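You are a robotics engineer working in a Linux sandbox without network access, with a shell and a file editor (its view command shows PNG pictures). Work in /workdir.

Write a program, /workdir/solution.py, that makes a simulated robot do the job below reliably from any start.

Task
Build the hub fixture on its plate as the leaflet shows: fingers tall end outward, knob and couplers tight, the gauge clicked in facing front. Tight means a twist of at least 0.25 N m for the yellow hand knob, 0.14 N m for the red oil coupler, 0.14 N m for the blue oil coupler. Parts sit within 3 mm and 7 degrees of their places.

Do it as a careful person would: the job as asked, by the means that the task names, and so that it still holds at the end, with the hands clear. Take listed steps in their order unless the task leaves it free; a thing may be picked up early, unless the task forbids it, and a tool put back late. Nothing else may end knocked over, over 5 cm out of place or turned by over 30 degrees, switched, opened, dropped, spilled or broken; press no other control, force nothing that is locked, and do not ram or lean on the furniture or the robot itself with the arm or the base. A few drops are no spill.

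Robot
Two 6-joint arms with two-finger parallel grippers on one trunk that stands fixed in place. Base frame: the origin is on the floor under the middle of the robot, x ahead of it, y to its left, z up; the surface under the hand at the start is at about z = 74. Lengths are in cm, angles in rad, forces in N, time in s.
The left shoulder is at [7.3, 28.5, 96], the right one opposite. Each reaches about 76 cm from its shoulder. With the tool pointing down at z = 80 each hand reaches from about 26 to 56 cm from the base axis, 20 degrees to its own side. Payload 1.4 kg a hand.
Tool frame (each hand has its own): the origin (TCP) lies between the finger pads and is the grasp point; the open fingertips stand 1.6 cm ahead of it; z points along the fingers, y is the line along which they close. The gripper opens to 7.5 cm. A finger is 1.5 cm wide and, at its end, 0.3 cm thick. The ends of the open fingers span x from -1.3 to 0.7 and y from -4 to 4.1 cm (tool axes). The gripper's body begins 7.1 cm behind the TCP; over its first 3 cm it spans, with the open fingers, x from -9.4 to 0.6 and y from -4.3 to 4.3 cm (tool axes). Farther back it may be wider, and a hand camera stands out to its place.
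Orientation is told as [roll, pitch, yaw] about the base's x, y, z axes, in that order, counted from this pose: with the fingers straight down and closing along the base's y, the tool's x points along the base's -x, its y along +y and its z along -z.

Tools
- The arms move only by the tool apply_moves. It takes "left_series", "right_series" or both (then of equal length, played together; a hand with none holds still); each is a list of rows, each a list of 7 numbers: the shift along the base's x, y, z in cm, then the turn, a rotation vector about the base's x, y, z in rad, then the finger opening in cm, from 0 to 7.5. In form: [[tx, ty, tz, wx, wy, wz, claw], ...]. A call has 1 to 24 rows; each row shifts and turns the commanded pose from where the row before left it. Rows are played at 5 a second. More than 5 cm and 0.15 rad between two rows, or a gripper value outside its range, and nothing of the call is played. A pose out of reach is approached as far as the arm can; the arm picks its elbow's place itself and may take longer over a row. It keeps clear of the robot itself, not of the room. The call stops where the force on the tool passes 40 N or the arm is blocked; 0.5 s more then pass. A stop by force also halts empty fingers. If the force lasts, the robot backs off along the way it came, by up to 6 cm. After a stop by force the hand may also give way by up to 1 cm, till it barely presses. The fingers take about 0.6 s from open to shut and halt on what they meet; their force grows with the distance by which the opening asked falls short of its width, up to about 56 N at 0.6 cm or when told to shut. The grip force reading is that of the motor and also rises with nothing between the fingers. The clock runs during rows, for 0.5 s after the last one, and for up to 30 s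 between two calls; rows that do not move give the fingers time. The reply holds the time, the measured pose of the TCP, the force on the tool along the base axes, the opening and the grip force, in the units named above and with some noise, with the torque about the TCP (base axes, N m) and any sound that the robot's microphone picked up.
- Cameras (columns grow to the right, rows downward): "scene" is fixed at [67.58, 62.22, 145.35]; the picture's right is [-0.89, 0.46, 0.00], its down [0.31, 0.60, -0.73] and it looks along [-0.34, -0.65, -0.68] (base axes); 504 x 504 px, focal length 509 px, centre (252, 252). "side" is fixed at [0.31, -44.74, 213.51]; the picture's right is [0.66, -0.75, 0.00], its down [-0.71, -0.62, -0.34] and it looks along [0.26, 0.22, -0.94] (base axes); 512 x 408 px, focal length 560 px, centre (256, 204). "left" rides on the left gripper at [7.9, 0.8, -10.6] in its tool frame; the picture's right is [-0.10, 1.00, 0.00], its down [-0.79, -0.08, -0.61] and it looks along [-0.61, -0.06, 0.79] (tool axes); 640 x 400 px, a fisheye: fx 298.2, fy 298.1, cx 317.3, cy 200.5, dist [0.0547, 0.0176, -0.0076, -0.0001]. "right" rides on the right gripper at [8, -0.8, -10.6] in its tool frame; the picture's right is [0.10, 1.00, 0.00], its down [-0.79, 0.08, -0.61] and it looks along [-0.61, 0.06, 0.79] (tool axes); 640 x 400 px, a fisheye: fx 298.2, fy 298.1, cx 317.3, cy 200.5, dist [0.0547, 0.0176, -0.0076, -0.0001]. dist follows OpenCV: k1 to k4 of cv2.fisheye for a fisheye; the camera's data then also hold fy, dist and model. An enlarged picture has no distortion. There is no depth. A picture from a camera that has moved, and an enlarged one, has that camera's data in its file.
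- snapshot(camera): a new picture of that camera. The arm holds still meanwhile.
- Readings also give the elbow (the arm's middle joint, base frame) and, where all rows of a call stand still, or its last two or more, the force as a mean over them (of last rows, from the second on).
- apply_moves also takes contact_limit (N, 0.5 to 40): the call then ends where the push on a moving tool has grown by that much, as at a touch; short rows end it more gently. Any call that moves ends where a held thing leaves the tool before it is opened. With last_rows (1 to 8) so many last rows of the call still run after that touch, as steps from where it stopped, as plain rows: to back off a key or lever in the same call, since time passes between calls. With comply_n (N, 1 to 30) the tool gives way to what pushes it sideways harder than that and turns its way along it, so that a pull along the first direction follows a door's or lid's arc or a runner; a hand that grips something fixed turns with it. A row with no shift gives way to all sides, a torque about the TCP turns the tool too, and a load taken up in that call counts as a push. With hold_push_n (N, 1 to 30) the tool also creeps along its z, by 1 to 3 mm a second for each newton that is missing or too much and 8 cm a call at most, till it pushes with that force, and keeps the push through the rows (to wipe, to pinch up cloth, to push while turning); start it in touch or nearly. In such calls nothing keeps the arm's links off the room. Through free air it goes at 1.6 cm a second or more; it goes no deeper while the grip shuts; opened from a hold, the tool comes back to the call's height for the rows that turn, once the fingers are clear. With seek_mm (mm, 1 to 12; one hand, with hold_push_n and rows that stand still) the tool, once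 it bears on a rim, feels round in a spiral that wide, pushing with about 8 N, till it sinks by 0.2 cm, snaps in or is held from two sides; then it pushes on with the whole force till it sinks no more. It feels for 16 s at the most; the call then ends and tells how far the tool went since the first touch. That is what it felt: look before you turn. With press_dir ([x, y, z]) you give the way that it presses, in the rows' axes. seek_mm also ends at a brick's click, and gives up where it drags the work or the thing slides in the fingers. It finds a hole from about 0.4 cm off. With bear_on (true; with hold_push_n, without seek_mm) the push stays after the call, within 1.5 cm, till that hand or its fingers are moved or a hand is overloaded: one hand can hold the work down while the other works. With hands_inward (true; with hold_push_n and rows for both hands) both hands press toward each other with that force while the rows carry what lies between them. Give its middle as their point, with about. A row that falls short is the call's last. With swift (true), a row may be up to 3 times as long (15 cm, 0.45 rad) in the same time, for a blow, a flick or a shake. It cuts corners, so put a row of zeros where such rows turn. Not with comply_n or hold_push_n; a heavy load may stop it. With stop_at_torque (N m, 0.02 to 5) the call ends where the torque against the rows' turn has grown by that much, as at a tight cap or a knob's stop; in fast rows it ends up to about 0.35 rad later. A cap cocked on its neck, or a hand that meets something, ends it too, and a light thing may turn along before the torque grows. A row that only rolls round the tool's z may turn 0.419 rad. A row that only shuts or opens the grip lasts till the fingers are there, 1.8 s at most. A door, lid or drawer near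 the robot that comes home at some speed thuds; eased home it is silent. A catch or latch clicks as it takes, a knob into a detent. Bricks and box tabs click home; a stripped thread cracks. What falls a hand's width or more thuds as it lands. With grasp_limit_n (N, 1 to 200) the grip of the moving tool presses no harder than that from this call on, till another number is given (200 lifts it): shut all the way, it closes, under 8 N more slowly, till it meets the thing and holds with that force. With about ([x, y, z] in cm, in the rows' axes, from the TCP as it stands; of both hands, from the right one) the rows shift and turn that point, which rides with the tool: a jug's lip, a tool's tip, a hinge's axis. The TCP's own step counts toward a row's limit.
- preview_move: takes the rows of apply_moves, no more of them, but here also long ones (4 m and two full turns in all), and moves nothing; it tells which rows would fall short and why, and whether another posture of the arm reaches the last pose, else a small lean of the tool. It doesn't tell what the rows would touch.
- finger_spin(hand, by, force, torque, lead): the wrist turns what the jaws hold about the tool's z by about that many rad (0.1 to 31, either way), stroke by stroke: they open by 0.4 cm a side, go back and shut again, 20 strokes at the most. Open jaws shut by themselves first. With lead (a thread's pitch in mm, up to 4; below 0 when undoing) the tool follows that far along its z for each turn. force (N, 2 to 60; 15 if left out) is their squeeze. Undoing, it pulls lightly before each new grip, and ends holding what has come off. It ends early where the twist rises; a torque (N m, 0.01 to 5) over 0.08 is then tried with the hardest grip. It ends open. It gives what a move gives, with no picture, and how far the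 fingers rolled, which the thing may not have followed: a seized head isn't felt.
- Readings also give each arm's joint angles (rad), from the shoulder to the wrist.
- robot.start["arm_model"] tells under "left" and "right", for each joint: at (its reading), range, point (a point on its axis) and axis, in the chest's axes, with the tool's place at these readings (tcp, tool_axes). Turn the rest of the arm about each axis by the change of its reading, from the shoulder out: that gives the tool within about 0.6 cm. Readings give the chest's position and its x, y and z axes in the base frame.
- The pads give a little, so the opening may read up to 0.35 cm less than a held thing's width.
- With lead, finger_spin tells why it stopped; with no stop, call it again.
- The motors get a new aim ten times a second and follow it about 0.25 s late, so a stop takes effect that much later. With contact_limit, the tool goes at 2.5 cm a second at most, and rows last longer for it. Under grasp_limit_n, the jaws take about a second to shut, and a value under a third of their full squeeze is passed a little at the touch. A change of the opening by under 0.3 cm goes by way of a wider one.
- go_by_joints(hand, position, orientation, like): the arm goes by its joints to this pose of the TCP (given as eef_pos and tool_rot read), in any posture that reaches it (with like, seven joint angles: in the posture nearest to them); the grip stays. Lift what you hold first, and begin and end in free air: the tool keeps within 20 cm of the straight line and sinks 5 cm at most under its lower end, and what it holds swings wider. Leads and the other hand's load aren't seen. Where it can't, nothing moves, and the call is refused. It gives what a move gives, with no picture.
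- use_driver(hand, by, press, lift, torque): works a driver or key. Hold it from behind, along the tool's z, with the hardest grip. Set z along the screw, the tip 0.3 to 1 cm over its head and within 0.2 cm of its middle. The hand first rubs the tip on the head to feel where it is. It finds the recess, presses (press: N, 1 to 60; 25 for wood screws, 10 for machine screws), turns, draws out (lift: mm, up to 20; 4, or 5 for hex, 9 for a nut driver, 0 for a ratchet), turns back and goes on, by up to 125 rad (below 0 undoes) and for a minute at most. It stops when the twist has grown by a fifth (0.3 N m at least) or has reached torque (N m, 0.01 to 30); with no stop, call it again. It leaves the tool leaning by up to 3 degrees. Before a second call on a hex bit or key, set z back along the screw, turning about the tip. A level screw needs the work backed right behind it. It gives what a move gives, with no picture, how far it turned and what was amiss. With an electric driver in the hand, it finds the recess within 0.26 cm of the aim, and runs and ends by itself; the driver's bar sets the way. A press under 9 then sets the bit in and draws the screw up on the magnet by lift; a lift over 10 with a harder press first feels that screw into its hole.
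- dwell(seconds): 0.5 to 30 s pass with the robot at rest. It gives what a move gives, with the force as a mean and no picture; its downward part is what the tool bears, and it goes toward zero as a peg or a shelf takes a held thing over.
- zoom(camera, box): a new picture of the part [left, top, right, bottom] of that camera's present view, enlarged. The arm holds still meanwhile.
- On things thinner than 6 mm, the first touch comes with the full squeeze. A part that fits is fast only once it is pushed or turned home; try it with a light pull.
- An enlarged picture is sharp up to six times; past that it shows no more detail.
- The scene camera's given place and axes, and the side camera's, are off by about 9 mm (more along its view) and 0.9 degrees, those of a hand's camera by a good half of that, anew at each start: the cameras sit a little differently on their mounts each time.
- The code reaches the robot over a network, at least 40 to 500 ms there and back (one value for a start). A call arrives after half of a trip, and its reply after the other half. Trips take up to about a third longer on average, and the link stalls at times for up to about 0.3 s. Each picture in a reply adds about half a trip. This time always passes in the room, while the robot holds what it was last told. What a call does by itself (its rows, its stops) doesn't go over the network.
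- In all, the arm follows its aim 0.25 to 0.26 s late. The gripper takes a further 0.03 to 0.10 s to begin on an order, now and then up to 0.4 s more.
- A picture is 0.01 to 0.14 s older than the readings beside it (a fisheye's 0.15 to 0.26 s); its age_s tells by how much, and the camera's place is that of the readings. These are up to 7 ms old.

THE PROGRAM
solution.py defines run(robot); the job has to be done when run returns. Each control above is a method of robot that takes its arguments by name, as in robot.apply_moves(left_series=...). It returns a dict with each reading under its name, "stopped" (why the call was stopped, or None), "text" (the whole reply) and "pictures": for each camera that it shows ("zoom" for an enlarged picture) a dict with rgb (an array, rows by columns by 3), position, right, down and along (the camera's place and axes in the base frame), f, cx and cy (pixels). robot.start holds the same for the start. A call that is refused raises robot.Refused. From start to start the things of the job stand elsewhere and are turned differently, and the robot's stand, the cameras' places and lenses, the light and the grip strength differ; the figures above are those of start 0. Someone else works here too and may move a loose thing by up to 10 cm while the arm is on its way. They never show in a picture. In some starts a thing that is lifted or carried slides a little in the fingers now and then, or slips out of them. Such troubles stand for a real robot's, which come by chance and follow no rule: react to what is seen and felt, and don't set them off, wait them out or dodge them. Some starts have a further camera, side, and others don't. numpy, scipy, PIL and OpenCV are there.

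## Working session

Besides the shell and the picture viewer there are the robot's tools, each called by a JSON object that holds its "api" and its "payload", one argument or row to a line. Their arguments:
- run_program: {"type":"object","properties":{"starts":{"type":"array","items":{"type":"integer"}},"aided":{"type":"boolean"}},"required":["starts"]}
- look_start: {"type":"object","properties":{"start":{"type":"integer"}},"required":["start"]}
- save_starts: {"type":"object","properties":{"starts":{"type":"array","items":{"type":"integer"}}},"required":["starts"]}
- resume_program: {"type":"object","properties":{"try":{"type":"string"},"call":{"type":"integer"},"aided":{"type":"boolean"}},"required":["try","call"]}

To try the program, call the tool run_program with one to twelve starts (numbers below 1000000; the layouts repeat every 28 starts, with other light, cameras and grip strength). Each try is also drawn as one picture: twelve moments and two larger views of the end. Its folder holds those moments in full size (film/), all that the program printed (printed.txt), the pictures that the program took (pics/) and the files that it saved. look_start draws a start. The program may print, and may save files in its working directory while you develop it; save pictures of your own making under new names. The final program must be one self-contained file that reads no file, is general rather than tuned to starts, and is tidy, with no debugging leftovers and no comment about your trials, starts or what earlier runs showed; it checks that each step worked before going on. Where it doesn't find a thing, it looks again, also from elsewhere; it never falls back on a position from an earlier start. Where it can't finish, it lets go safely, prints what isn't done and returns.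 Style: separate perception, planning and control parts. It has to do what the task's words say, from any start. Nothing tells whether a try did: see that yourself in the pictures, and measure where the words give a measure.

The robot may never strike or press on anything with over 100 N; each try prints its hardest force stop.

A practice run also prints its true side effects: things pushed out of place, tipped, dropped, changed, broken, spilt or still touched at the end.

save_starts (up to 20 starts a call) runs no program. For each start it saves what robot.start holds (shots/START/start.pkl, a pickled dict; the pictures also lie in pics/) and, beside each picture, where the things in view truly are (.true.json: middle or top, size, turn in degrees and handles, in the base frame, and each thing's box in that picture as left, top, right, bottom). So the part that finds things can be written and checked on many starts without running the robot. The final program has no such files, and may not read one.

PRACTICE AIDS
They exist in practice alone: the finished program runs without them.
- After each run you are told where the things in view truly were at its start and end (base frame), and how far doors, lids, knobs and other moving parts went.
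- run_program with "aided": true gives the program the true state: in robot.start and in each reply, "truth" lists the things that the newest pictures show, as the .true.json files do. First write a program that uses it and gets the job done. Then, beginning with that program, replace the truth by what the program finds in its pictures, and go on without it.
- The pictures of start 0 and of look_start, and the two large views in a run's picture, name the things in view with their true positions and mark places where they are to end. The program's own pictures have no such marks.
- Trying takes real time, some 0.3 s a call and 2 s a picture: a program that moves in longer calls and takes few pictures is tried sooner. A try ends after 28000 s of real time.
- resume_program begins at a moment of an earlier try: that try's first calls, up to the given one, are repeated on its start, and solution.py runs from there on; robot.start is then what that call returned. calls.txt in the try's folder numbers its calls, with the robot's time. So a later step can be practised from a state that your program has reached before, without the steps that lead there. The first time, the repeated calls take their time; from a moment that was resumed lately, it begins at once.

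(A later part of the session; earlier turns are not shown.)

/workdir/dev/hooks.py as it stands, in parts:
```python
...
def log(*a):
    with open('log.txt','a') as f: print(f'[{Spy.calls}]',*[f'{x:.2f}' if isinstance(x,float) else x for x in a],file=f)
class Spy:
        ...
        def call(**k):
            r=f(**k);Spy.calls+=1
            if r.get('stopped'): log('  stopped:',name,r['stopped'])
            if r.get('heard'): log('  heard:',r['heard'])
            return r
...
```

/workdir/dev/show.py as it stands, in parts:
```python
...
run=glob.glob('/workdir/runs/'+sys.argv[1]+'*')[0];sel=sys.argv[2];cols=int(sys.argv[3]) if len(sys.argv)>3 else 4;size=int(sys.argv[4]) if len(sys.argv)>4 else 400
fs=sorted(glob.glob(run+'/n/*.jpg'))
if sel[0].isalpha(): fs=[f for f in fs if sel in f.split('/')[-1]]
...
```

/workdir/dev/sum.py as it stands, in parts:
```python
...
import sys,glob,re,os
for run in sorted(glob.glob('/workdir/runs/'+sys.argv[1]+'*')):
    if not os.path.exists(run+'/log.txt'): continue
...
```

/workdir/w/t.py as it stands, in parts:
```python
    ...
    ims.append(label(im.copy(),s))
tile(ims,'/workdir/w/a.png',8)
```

```bash
cd /workdir; L(){ awk -v a=$2 -v b=$3 '{c=substr($1,2)+0} c>=a && c<=b' runs/037_start$1/log.txt | grep -v checkpoint | cut -c1-${4:-160} | sed 's/  */ /g; s/the commanded.*//'; echo ---; }; declare -f L > dev/L.sh; L 32 116 130; L 32 160 186;  L 37 281 290; L 44 160 187; L 44 250 259; L 47 119 128; L 47 246 255; L 54 195 204; L 41 190 199
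```

```text
[116] base 0.81 100 [-0.2 -0.059 -0.074 0. 0.002 -0.005]
[116] seated dowel 0.87 90 [ 0.019 -0.008 0.032 0.005 0.001 -0. ]
[116] == plan body 0.69 left 6.60 tilt 29.00 0.00 up 0.00 roll 0.00 direct [61.185 21.318 73.915] 0.33
[118] holes [None, None, None, None]
[118] refind body 0.78779906 [ 0.202 0.008 -0.043 -0. -0.004 0.001]
[120] at grasp [-0.052 -0.089 -0.166] [ 0.132 -0.342 -0.54 ]
[121] gripped body 4.80 60.00
[123] held 0.72 764 [-0.087 -0.007 -0.116] [ 0.02 -0.08 0.308] 4.80
[126] held 0.73 762 [-0.059 0.049 -0.121] [ 0.01 -0.141 0.309] 4.80
[126] base 0.86 264 [ 0.1 -0.036 0.087 -0.002 -0.003 0. ]
[127] dab 9.40 [0. 0.] [ 0.057 0.032 -0.296] [0.16 0.578 0.168] [-4.0, 2.0, -4.4]
[128] stir 9.40 [0. 0.] [-0.005 0.009 -0.986] [-0.217 0.262 -0.147] [-5.0, 2.9, -5.8]
[130] dab 1.40 [0. 0.] [ 0.137 -0.092 -0.138] [ 0.251 0.349 -0.056] [1.1, -0.5, -1.2]
---
[160] dab 1.40 [-0.183 0.075] [ 0.103 -0.045 -0.139] [ 0.481 0.053 -0.179] [0.1, 1.1, -2.8]
[161] stir 1.40 [-0.183 0.075] [ 0.035 -0.058 -0.121] [ 0.387 0.719 -0.034] [-2.6, 2.1, -4.1]
[162] dab 1.40 [ 0.089 -0.19 ] [ 0.082 -0.149 -0.134] [ 0.088 -0.033 -0.003] [-0.9, 0.2, -2.2]
[163] stir 1.40 [ 0.089 -0.19 ] [ 0.12 -0.114 -0.151] [ 0.178 0.112 -0.004] [-0.9, 2.2, -2.5]
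[164] dab 1.40 [0.066 0.211] [ 0.14 0.026 -0.105] [ 0.75 0.215 -0.384] [-1.0, 0.3, -2.4]
[165] stir 1.40 [0.066 0.211] [ 0.187 0.091 -0.145] [ 0.545 0.343 -0.352] [-3.0, 0.5, -2.9]
[166] !! the body does not go in
[169] held 0.71 757 [-0.069 0.036 -0.006] [0.08 1.638 0.11 ] 4.80
[172] held 0.73 757 [-0.077 0.045 -0.001] [0.061 1.659 0.085] 4.80
[173] set down [ 0.21 -0.043 -0.25 ] [-0.6, 1.0, -1.2]
[177] == plan body 0.77 left 6.60 tilt 29.00 0.00 up 0.00 roll 0.00 direct [45.256 26.562 74. ] 0.00
[179] holes [None, None, None, None]
[179] holes [None, None, None, None]
[179] other 0.62934995 0.39664143 0.13
[179] refind body 0.62934995 [ 0.33 -0.186 -0.101 -0.001 -0.008 -0.004]
[181] at grasp [-0.06 -0.045 -0.012] [ 0.053 -0.071 0.114]
[182] gripped body 4.74 59.90
[184] held 0.73 755 [ 0.215 0.001 -0.181] [-0.043 -0.007 0.062] 4.74
[185] stopped: apply_moves stopped in row 19 (left hand): the held thing left the tool; 
[185] !! stopped in row 19 (left hand): the held thing left the tool; 
---
[281] base 0.70 592 [ 0.003 0.216 0.013 -0.003 0.002 0.004]
[281] seated finger 0.96 90 [-0.051 -0.011 0.081 0.008 -0.011 -0.007]
[281] == plan finger 2.47 right 2.98 tilt 49.01 0.00 up 0.00 roll 0.00 relay [ 67.918 -50.005 73.998] 0.03
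[283] refind finger 0.7853261 [-0.407 0.001 -0.002 0. 0. 0.007]
[285] at grasp [ 0.121 -0.001 0.004] [0.08 0.261 0.083]
[286] gripped finger 1.14 25.80
[288] held 0.77 65 [ 0.321 -0.036 0.308] [ -0.042 -10.163 0.307] 1.14
[289] stopped: apply_moves stopped in row 9 (right hand): the held thing left the tool; 
[289] heard: thud
[289] !! stopped in row 9 (right hand): the held thing left the tool; 
---
[160] base 0.75 496 [ 0.087 0.078 0.117 0.002 -0.002 0.001]
[160] seated finger 0.88 72 [ 0.006 -0.005 0.09 0. 0.009 0.014]
[160] == plan finger 0.45 right 2.98 tilt 8.00 0.00 up 0.00 roll 0.00 direct [ 44.06 -57.597 73.994] 0.04
[162] refind finger 0.91913474 [ 0.294 0.098 0.018 -0.001 0.001 0.031]
[164] at grasp [-0.068 -0.01 0.083] [0.063 0.172 0.064]
[165] gripped finger 1.16 24.40
[167] held 0.77 82 [0.028 0.015 0.077] [ 0.192 1.94 -0.392] 1.16
[167] !! the finger cannot be put there as it is held
[170] held 0.78 82 [0.027 0.012 0.083] [ 0.214 1.904 -0.432] 1.16
[173] held 0.79 82 [0.031 0.006 0.069] [ 0.187 2.25 -0.539] 1.16
[174] set down [ 0.051 -0.081 -0.003] [-0.3, -0.5, 2.9]
[178] == plan finger 0.48 right 2.98 tilt 8.00 0.00 up 0.00 roll 0.00 direct [ 53.055 -41.371 73.998] 0.02
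[180] refind finger 0.80998874 [ 0.305 0.187 -0.017 -0. -0.001 -0.018]
[182] at grasp [-0.071 0.024 -0.151] [-0.201 -0.009 -0.006]
[183] gripped finger 1.15 24.60
[185] held 0.82 85 [-0.002 -0.02 0.122] [-0.127 0.588 -0.552] 1.15
[186] stopped: apply_moves stopped in row 7 (right hand): the held thing left the tool; 
[186] !! stopped in row 7 (right hand): the held thing left the tool; 
---
[250] base 0.69 613 [ 0.104 -0.146 0.074 0.005 -0.002 -0.001]
[250] seated finger 0.95 110 [-0.004 0.004 0.233 0.004 -0.003 0.012]
[250] == plan finger 1.77 right 2.98 tilt 29.00 0.00 up 0.00 roll 0.00 direct [ 62.028 -41.518 73.997] 0.15
[253] refind finger 0.96106094 [ 0.555 0.075 -0.007 0.001 -0.001 -0.016]
[255] at grasp [-0.01 0.223 -0.124] [0.157 0.349 0.024]
[256] at grasp [0.022 0.147 0.043] [ 0.193 -0.366 -0.034]
[257] gripped finger 1.18 24.50
[258] stopped: apply_moves stopped in row 5 (right hand): the held thing left the tool; 
[258] !! stopped in row 5 (right hand): the held thing left the tool; 
---
[119] holes [None, None, None, None]
[119] missing []
[119] == plan body 2.57 left 6.60 tilt 44.00 0.00 up 0.00 roll 0.00 direct [60.439 19.407 73.942] 0.20
[121] holes [None, None, None, None]
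[121] holes [None, None, None, None]
[121] other 0.674879 0.34785607 0.02
[121] refind body 0.674879 [ 0.287 0.245 -0.098 -0.001 -0.005 -0. ]
[123] at grasp [-0.146 -0.008 0.029] [-0.149 -0.25 -0.196]
[124] gripped body 4.78 53.00
[126] held 0.62 728 [0.054 0.055 0. ] [-0.161 -0.176 0.062] 4.78
[127] stopped: apply_moves stopped in row 8 (left hand): the held thing left the tool; 
[127] !! stopped in row 8 (left hand): the held thing left the tool; 
---
[246] == plan finger 5.98 right 2.98 tilt 44.00 0.35 up 0.40 roll 0.00 direct [ 40.332 -51.809 74. ] 0.00
[248] refind finger 0.8685304 [ 0.206 -0.176 -0.007 -0.001 -0.001 0.001]
[250] at grasp [-0.162 -0.046 -0.084] [-0.155 -0.014 0.191]
[251] gripped finger 1.13 25.20
[253] held 0.14 88 [ 0. 0.061 -0.813] [ 0.056 -0.093 0.004] 0.00
[253] !! the finger is not in the hand as it should be
[254] stopped: apply_moves stopped in row 1 (right hand): the held thing left the tool; 
[254] !! while putting aside: stopped in row 1 (right hand): the held thing left the tool; 
---
[195] base 0.62 623 [-0.079 0.064 -0.028 0.004 0.001 0.002]
[195] seated finger 0.92 53 [ 0.001 -0.009 0.037 0.011 -0.004 0.027]
[195] == plan finger 1.11 right 2.98 tilt 39.02 0.00 up 0.00 roll 0.00 relay [ 64.958 -38.372 73.994] 0.04
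[197] refind finger 0.82742524 [ 0.376 -0.053 -0.001 0. 0.001 0.054]
[199] at grasp [-0.139 0.012 -0.134] [-0.014 -0.065 0.409]
[200] gripped finger 1.16 25.60
[202] held 0.44 80 [-0.505 -0.146 0.344] [-0.15 15.514 -0.543] 0.70
[202] !! the finger is not in the hand as it should be
[203] stopped: apply_moves stopped in row 1 (right hand): the held thing left the tool; 
[203] !! while putting aside: stopped in row 1 (right hand): the held thing left the tool; 
---
[190] == plan finger 3.61 left 2.98 tilt 39.00 0.70 up 0.00 roll 0.00 direct [47.2 25.95 74. ] 0.00
[192] refind finger 0.79919565 [-0.033 0.18 -0.004 0.001 -0.001 0.007]
[194] at grasp [ 0.058 -0.039 -0.017] [-0.051 0.27 -0.389]
[195] gripped finger 1.12 24.70
[197] held 0.03 111 [0.004 0.001 0.057] [ 0.003 0.637 -0.018] 0.00
[197] !! the finger is not in the hand as it should be
[198] stopped: apply_moves stopped in row 1 (left hand): the held thing left the tool; 
[198] !! while putting aside: stopped in row 1 (left hand): the held thing left the tool; 
---
```

```bash
cd /workdir; python - <<'E'
import glob,re,numpy as np
for run in sorted(glob.glob('runs/03[67]*')):
    n=0;k=0;out=[]
    for l in open(run+'/log.txt'):
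        c=l.split(']')[0][1:];r=l[len(c)+3:]
        if r.startswith('gripped'): n+=1;k=0;kind=r.split()[1]
        if r.startswith('held'):
            v=[float(x) for x in re.findall(r'-?\d+\.?\d*',r)];k+=1
            if v[0]>.45 and k<=2 and (np.abs(v[2:5]).max()>.27 or np.abs(v[5:8]).max()>3): out.append(f'#{n}{kind[:3]}.{k}[{c}] s{v[0]:.1f} n{v[1]:.0f} {v[2]:.1f},{v[3]:.1f},{v[4]:.1f} r{v[6]:.0f}')
        if 'left the tool' in r and r.startswith('  stopped'): out.append(f'#{n}{kind[:3]} DROP[{c}]')
    print(run[5:],n,' | '.join(out))
E
```

```text
036_start0 22 #11fin.1[265] s0.7 n68 -0.2,-0.4,0.0 r18
036_start9 45 
037_start29 22 #11fin.1[262] s0.8 n82 -0.0,-0.0,0.4 r-2
037_start32 4 #4bod DROP[185]
037_start34 1 
037_start35 22 #10fin.2[249] s0.7 n100 -0.0,0.3,0.2 r7 | #11fin.1[261] s0.7 n79 0.0,0.3,0.1 r-6 | #13fin.1[396] s0.7 n84 -0.2,-0.2,0.1 r-9
037_start37 16 #2dow.1[102] s0.9 n97 0.1,-0.0,-0.3 r1 | #10fin.2[260] s0.7 n73 -0.3,-0.1,0.0 r11 | #12fin.1[288] s0.8 n65 0.3,-0.0,0.3 r-10 | #12fin DROP[289]
037_start41 32 #7fin DROP[198]
037_start44 16 #4fin.2[149] s0.8 n52 -0.0,-0.0,-0.3 r-0 | #6fin DROP[186] | #8fin.1[220] s0.7 n82 0.2,0.1,0.1 r-6 | #10fin DROP[258] | #14fin.1[955] s0.8 n71 0.3,-0.0,0.2 r-9
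037_start47 34 #3bod DROP[127] | #8fin DROP[254] | #12fin.1[329] s0.8 n89 -0.4,0.1,-0.1 r8 | #13fin.1[361] s0.6 n95 -0.4,0.2,-0.1 r8 | #14fin DROP[406]
037_start53 35 #7fin.1[206] s0.7 n88 0.4,0.1,-0.1 r-8 | #7fin.2[209] s0.8 n88 -0.5,-0.1,0.0 r9 | #22fin.1[515] s0.8 n69 -0.3,0.0,0.2 r7 | #31fin.2[731] s0.8 n90 0.0,-0.0,-0.4 r1 | #32fin.1[743] s0.7 n72 0.0,0.3,0.2 r-7 | #34pin.1[777] s0.6 n108 0.3,-0.3,0.1 r-8 | #34pin.2[780] s0.6 n111 -0.2,0.2,-0.0 r8
037_start54 26 #8fin DROP[203] | #12fin.1[262] s0.7 n82 -0.2,0.2,0.1 r-7 | #25blu.1[609] s0.5 n146 -0.0,-0.0,-0.5 r2
```

```bash
cd /workdir; cat > dev/at.py <<'E'
# at.py cols size run:call[:tag] ... : tile the annotated pictures taken at these calls
import sys,glob,cv2,pickle,numpy as np
cols,size=int(sys.argv[1]),int(sys.argv[2]);ims=[];run=None
for a in sys.argv[3:]:
    p=a.split(':')
    if p[0]:
        run=glob.glob('/workdir/runs/'+p[0].replace('/','_start')+'*')[0]
        idx=[(pickle.load(open(f[:f.rindex('/')+4]+'.pkl','rb'))['call'],f) for f in sorted(glob.glob(run+'/n/*.jpg'))]
    for c in p[1].split(','):
        lo,hi=(c.split('-')*2)[:2]
        ims+=[cv2.imread(f) for k,f in idx if int(lo)<=k<=int(hi) and (len(p)<3 or p[2] in f.split('/')[-1])]
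ims=[cv2.resize(a,None,fx=size/max(a.shape[:2]),fy=size/max(a.shape[:2]),interpolation=cv2.INTER_AREA) for a in ims[:30]]
h=max(a.shape[0] for a in ims);w=max(a.shape[1] for a in ims);ims=[cv2.copyMakeBorder(a,0,h-a.shape[0],0,w-a.shape[1],0) for a in ims]
while len(ims)%cols: ims.append(np.zeros_like(ims[0]))
cv2.imwrite('/workdir/w/a.png',np.vstack([np.hstack(ims[k:k+cols]) for k in range(0,len(ims),cols)]))
E
python dev/at.py 4 400 037/53:206,209,777,780,143,146:held 037/37:288 037/54:202 037/41:155,158:held 037/47:164,167:held
```

```text
(no output)
```

View /workdir/w/a.png

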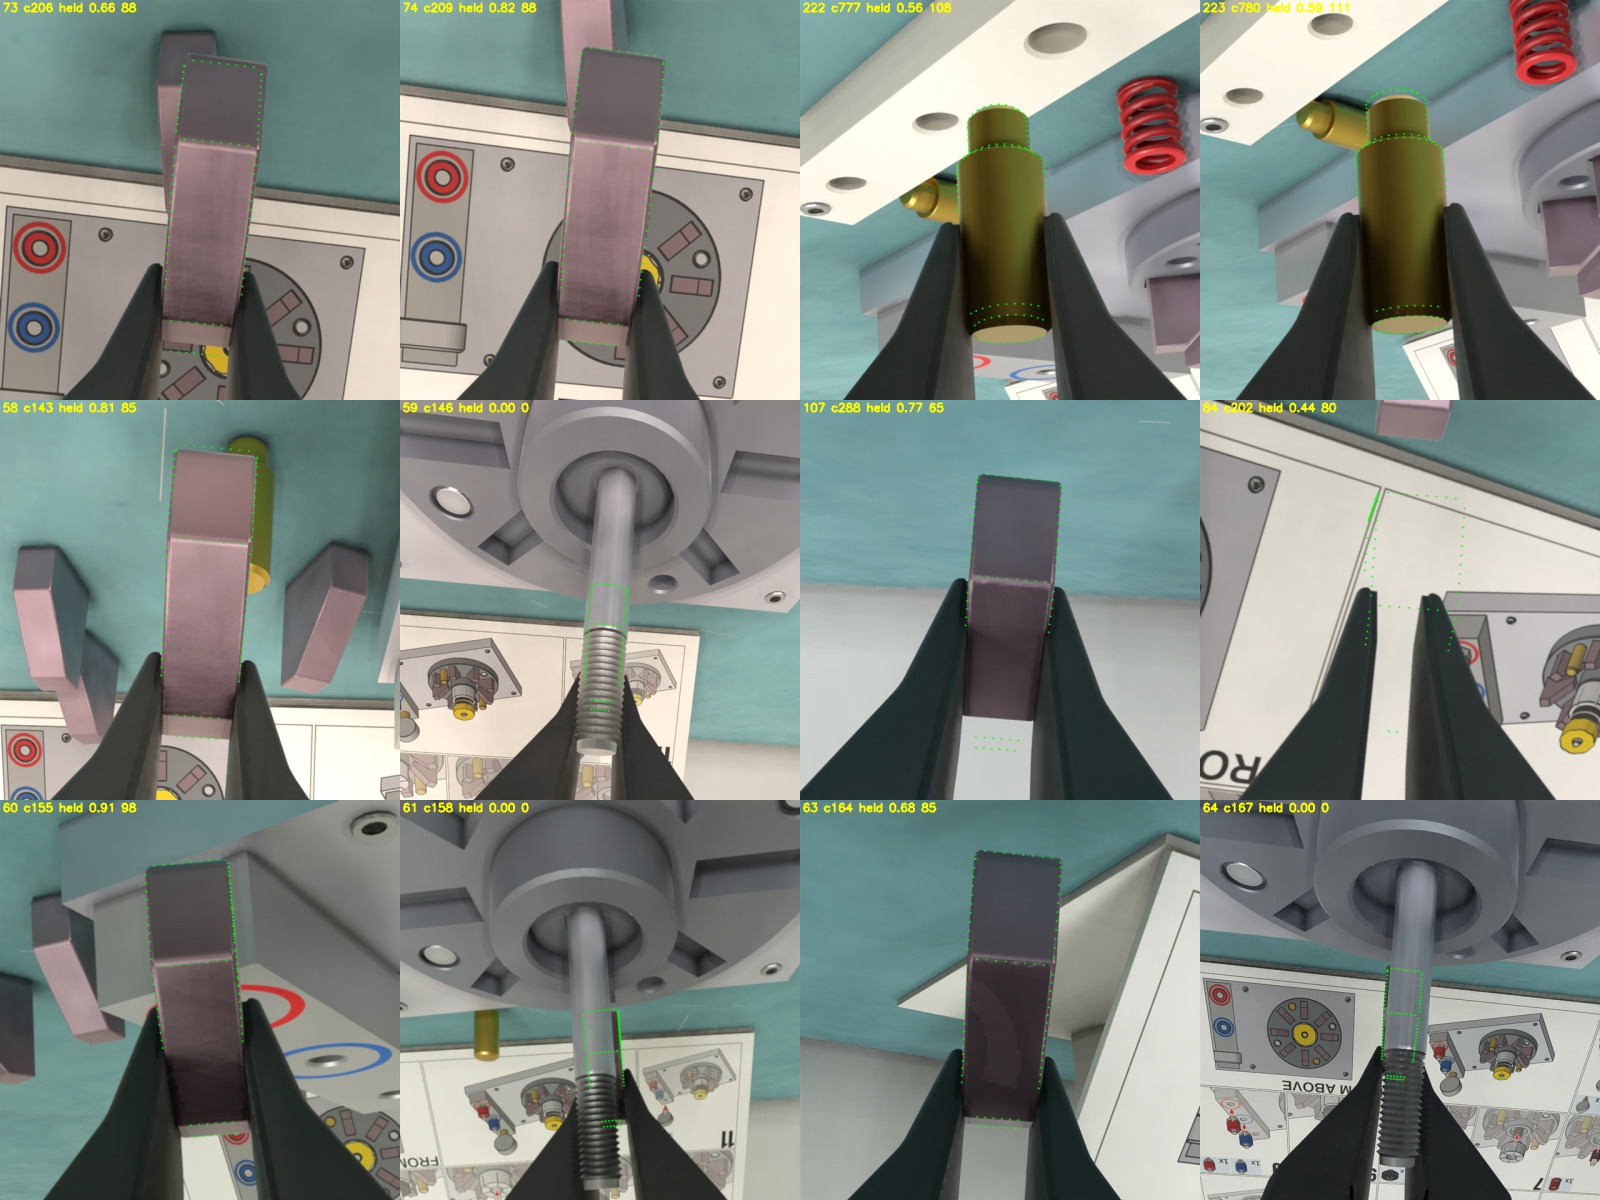

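```bash
cd /workdir; wc -l src/*.py dev/*.py; cat dev/mk.sh; cat dev/hooks.py; cat src/a_geometry.py
```

```text
   237 src/a_geometry.py
   210 src/b_models.py
   141 src/c_linkage.py
   236 src/d_edges.py
   100 src/e_scene.py
   198 src/f_finding.py
    73 src/g_planning.py
   210 src/h_grasps.py
   146 src/i_arm.py
   141 src/k_job.py
   191 src/l_handling.py
   235 src/m_screwing.py
    83 src/n_run.py
    15 dev/at.py
    54 dev/base.py
    33 dev/e1.py
    30 dev/e10.py
    23 dev/e11.py
    29 dev/e2.py
    19 dev/e3.py
    15 dev/e4.py
    16 dev/e5.py
    75 dev/e6.py
    13 dev/e7.py
    14 dev/e8.py
    12 dev/e9.py
     8 dev/ed.py
    41 dev/hooks.py
    39 dev/lib.py
    74 dev/multi.py
    11 dev/show.py
    22 dev/sum.py
  2744 total
#!/bin/bash
cd /workdir; cat src/*.py "$@" > solution.py; python -m py_compile solution.py && wc -l solution.py
import pickle,time,os
np.set_printoptions(precision=3,suppress=True,linewidth=200)
_notes=[0]
def note(view,tag,items,*info,others=()):
    im=cv2.resize(view.rgb[...,::-1],None,fx=1,fy=1);im=cv2.LUT(im,(255*(np.arange(256)/255)**0.8).astype(np.uint8))
    for k,(shape,frame) in enumerate(items):
        if frame is None: continue
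        _,px,_,_=seen_edges(view,shape,inverse(view.frame)@frame,others)
        for p in px: cv2.circle(im,(int(round(p[0]*16)),int(round(p[1]*16))),13,[(0,255,0),(0,0,255),(255,0,255),(0,255,255)][k%4],-1,cv2.LINE_AA,4)
    cv2.putText(im,f'{_notes[0]} c{Spy.calls} {tag} '+' '.join(f'{x:.2f}' if isinstance(x,float) else str(x) for x in info),(4,18),0,0.6,(0,255,255),2)
    os.makedirs('n',exist_ok=True);cv2.imwrite(f'n/{_notes[0]:03d}_{tag.replace(" ","_")}.jpg',im);raw=dict(jpg=cv2.imencode('.jpg',view.rgb,[cv2.IMWRITE_JPEG_QUALITY,96,cv2.IMWRITE_JPEG_SAMPLING_FACTOR,cv2.IMWRITE_JPEG_SAMPLING_FACTOR_444])[1],call=Spy.calls,frames=[f for _,f in items],side=view.linkage and view.linkage.mirror,errors=view.linkage and view.linkage.errors,**{k:getattr(view,k) for k in 'height width focal centre distortion given frame joints gap table_hues'.split()});pickle.dump(raw,open(f'n/{_notes[0]:03d}.pkl','wb'));_notes[0]+=1
def log(*a):
    with open('log.txt','a') as f: print(f'[{Spy.calls}]',*[f'{x:.2f}' if isinstance(x,float) else x for x in a],file=f)
class Spy:
    calls=0;robot=None
    def __getattr__(self,name):
        if name.startswith('__'): raise AttributeError(name)
        f=getattr(Spy.robot,name)
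        if not callable(f) or name=='Refused': return f
        def call(**k):
            r=f(**k);Spy.calls+=1
            if r.get('stopped'): log('  stopped:',name,r['stopped'])
            if r.get('heard'): log('  heard:',r['heard'])
            return r
        return call
_named={k:v for k,v in globals().items() if isinstance(v,(Shape,Kind))}
_named.update({k+'.shape':v.shape for k,v in list(_named.items()) if isinstance(v,Kind)})
_ids={id(v):k for k,v in _named.items()}
class _P(pickle.Pickler):
    def persistent_id(self,o):
        if isinstance(o,View): o.forget()
        if isinstance(o,Spy): return 'spy'
        if isinstance(o,type) and o.__name__ in globals() and globals()[o.__name__] is o: return 'class:'+o.__name__
        return _ids.get(id(o))
class _U(pickle.Unpickler):
    def persistent_load(self,k): return Spy() if k=='spy' else globals()[k[6:]] if k.startswith('class:') else _named[k]
def checkpoint(state,tag=''):
    with open(f'state_{Spy.calls}.pkl','wb') as f: _P(f).dump((Spy.calls,state))
    log('checkpoint',tag,'cpu',time.process_time(),'MB',__import__('resource').getrusage(0).ru_maxrss//1024,time.strftime('%H:%M:%S'))
def restore(path):
    Spy.calls,state=_U(open(path,'rb')).load();return state
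import collections
import functools
import itertools
import math

import cv2
import numpy as np
from scipy import ndimage
from scipy.spatial import ConvexHull
from scipy.spatial.transform import Rotation

# =============================================================================
# Geometry (lengths in cm, angles in rad, poses as 4 x 4 matrices)
# =============================================================================

UP = np.array([0.0, 0.0, 1.0])
DEG = math.pi / 180


def pose(position=(0, 0, 0), rotation=None):
    out = np.eye(4)
    out[:3, 3] = position
    if rotation is not None:
        out[:3, :3] = rotation
    return out


def inverse(frame):
    return pose(-frame[:3, :3].T @ frame[:3, 3], frame[:3, :3].T)


def carry(frame, points):
    return np.asarray(points, float) @ frame[:3, :3].T + frame[:3, 3]


def turn(vector):
    return cv2.Rodrigues(np.asarray(vector, float).reshape(3, 1))[0]


def turn_vector(rotation):
    return Rotation.from_matrix(rotation).as_rotvec()


def about_x(angle):
    return turn((angle, 0, 0))


def about_y(angle):
    return turn((0, angle, 0))


def about_z(angle):
    return turn((0, 0, angle))


def upright(x, y, z, yaw=0.0):
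    return pose((x, y, z), about_z(yaw))


def yaw_of(frame):
    return math.atan2(frame[1, 0] - frame[0, 1], frame[0, 0] + frame[1, 1])


def lean_of(frame):
    return math.acos(np.clip(frame[2, 2], -1, 1))


def wrap(angle, period=2 * math.pi):
    return (angle + period / 2) % period - period / 2


def unit(vector):
    return vector / np.maximum(np.linalg.norm(vector, axis=-1, keepdims=True), 1e-12)


def twist(step):
    return pose(step[:3], turn(step[3:]))


def twist_of(frame):
    return np.r_[frame[:3, 3], turn_vector(frame[:3, :3])]


def blend(first, second, share):
    swing = turn_vector(second[:3, :3] @ first[:3, :3].T)
    return pose(first[:3, 3] + share * (second[:3, 3] - first[:3, 3]),
                turn(share * swing) @ first[:3, :3])


def turned(frame, rotation, pivot):
    return pose(pivot + rotation @ (frame[:3, 3] - pivot), rotation @ frame[:3, :3])


def shifted(frame, offset):
    return pose(frame[:3, 3] + offset, frame[:3, :3])


class Solid:
    """A convex body, given by its corners."""

    def __init__(self, corners):
        self.corners = np.asarray(corners, float)
        hull = ConvexHull(self.corners)
        planes = np.unique(hull.equations.round(5), axis=0)
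        self.normals, self.offsets, self.facets = planes[:, :3], planes[:, 3], self.corners[hull.simplices]
        self.low, self.high = self.corners.min(axis=0), self.corners.max(axis=0)

    def skin(self, spacing):
        """Points all over the surface."""
        count = math.ceil(np.ptp(self.corners, axis=0).max() / spacing)
        shares = np.array([(a, b, count - a - b) for a in range(count + 1) for b in range(count + 1 - a)]) / count
        points = np.vstack([self.corners, (shares @ self.facets).reshape(-1, 3)])
        return points[np.unique(np.round(points / (0.8 * spacing)), axis=0, return_index=True)[1]]

    def outline(self):
        """The corners and, on a large body, points between them."""
        size = (self.high - self.low).max()
        return self.corners if size < 5 else self.skin(size / 8)

    def distance(self, points):
        """A lower bound of the distance of each point, negative inside."""
        return (self.normals @ points.T + self.offsets[:, None]).max(axis=0)

    def hides(self, eye, points, margin):
        """Which points lie behind the body, grown by the margin, as seen from the eye."""
        height = (self.normals @ eye + self.offsets - margin)[:, None]
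        slope = self.normals @ (points - eye).T
        if ((height > 0) & (height + slope > 0)).all(axis=1).any():
            return np.zeros(len(points), bool)
        with np.errstate(divide="ignore", invalid="ignore"):
            share = -height / slope
        enter = np.where(slope < 0, share, 0).max(axis=0)
        leave = np.where(slope >= 0, share, 1).min(axis=0)
        return np.maximum(enter, 0) < np.minimum(leave, 1)


class Shape:
    """The visible edges of a thing and the convex bodies that it is made of."""

    def __init__(self, spacing):
        self.spacing = spacing
        self.points, self.tangents = np.zeros((0, 3)), np.zeros((0, 3))
        self.walls, self.solids = [], []

    def count(self, length):
        return max(2, round(length / self.spacing))

    def line(self, start, end):
        start, end = np.asarray(start, float), np.asarray(end, float)
        count = self.count(np.linalg.norm(end - start))
        shares = (np.arange(count)[:, None] + 1) / (count + 1)
        self.points = np.vstack([self.points, start + shares * (end - start)])
        self.tangents = np.vstack([self.tangents, np.tile(unit(end - start), (count, 1))])
        return self

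    def loop(self, corners):
        for start, end in zip(corners, np.roll(corners, 1, axis=0)):
            self.line(start, end)
        return self

    def ring(self, radius, z, frame=np.eye(4)):
        angles = np.linspace(0, 2 * math.pi, max(14, self.count(6.3 * radius)), endpoint=False)
        cos, sin = np.cos(angles), np.sin(angles)
        self.points = np.vstack([self.points, carry(frame, np.c_[radius * cos, radius * sin, z + 0 * cos])])
        self.tangents = np.vstack([self.tangents, np.c_[-sin, cos, 0 * cos] @ frame[:3, :3].T])
        return self

    def prism(self, first, second):
        first, second = np.asarray(first, float), np.asarray(second, float)
        self.loop(first).loop(second)
        for start, end in zip(first, second):
            self.line(start, end)
        self.solids.append(Solid(np.vstack([first, second])))
        return self

    def box(self, x0, x1, y0, y1, z0, z1):
        outline = [(x0, y0), (x1, y0), (x1, y1), (x0, y1)]
        return self.prism([(x, y, z0) for x, y in outline], [(x, y, z1) for x, y in outline])

    def lathe(self, *profile, frame=np.eye(4), rims=True, walls=True):
        """A convex round body about the z axis of the frame, from (radius, z) pairs going upward."""
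        angles = np.linspace(0, 2 * math.pi, 24, endpoint=False)
        self.solids.append(Solid(carry(frame, [(radius * math.cos(angle), radius * math.sin(angle), z)
                                               for radius, z in profile for angle in angles])))
        for (low_radius, low), (high_radius, high) in zip(profile, profile[1:]):
            if walls and high - low > 0.3:
                count = self.count(high - low)
                shares = (np.arange(count) + 1) / (count + 1)
                self.walls.append((frame, low_radius + shares * (high_radius - low_radius),
                                   low + shares * (high - low), (high_radius - low_radius) / (high - low)))
        for radius, z in profile if rims else ():
            self.ring(radius, z, frame)
        return self

    def add(self, shape, frame):
        """Take in another shape that stands in this frame."""
        self.points = np.vstack([self.points, carry(frame, shape.points)])
        self.tangents = np.vstack([self.tangents, shape.tangents @ frame[:3, :3].T])
        self.walls += [(frame @ wall[0], *wall[1:]) for wall in shape.walls]
        self.solids += [Solid(carry(frame, solid.corners)) for solid in shape.solids]
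        return self

    def edges(self, eye):
        """Points and directions of the edges and outlines, and which of them the eye sees."""
        points, tangents = [self.points], [self.tangents]
        for frame, radii, heights, taper in self.walls:
            x, y, z = carry(inverse(frame), eye)
            touch = (radii[0] + taper * (z - heights[0])) / max(math.hypot(x, y), 1e-6)
            for sign in (1, -1):
                angle = math.atan2(y, x) + sign * math.acos(min(1.0, max(-1.0, touch)))
                cos, sin = math.cos(angle), math.sin(angle)
                inward = 1.0 if abs(touch) < 1 else 0.5
                points.append(carry(frame, np.c_[inward * radii * cos, inward * radii * sin, heights]))
                tangents.append(np.tile(frame[:3, :3] @ unit(np.array([taper * cos, taper * sin, 1])), (len(radii), 1)))
        points, tangents = np.vstack(points), np.vstack(tangents)
        return points, tangents, ~self.hides(eye, points, -0.012)

    def hides(self, eye, points, margin):
        hidden = np.zeros(len(points), bool)
        for solid in self.solids:
            hidden |= solid.hides(eye, points, margin)
        return hidden

    def room(self, points, wanted, enough):
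        """The least distance that is left beyond what each point wants, or enough if that is less."""
        for solid in self.solids:
            near = np.maximum(solid.low - points, points - solid.high).max(axis=1) < wanted + enough
            if near.any():
                enough = min(enough, (solid.distance(points[near]) - wanted[near]).min())
        return enough

    def corners(self):
        return np.vstack([solid.corners for solid in self.solids])
```

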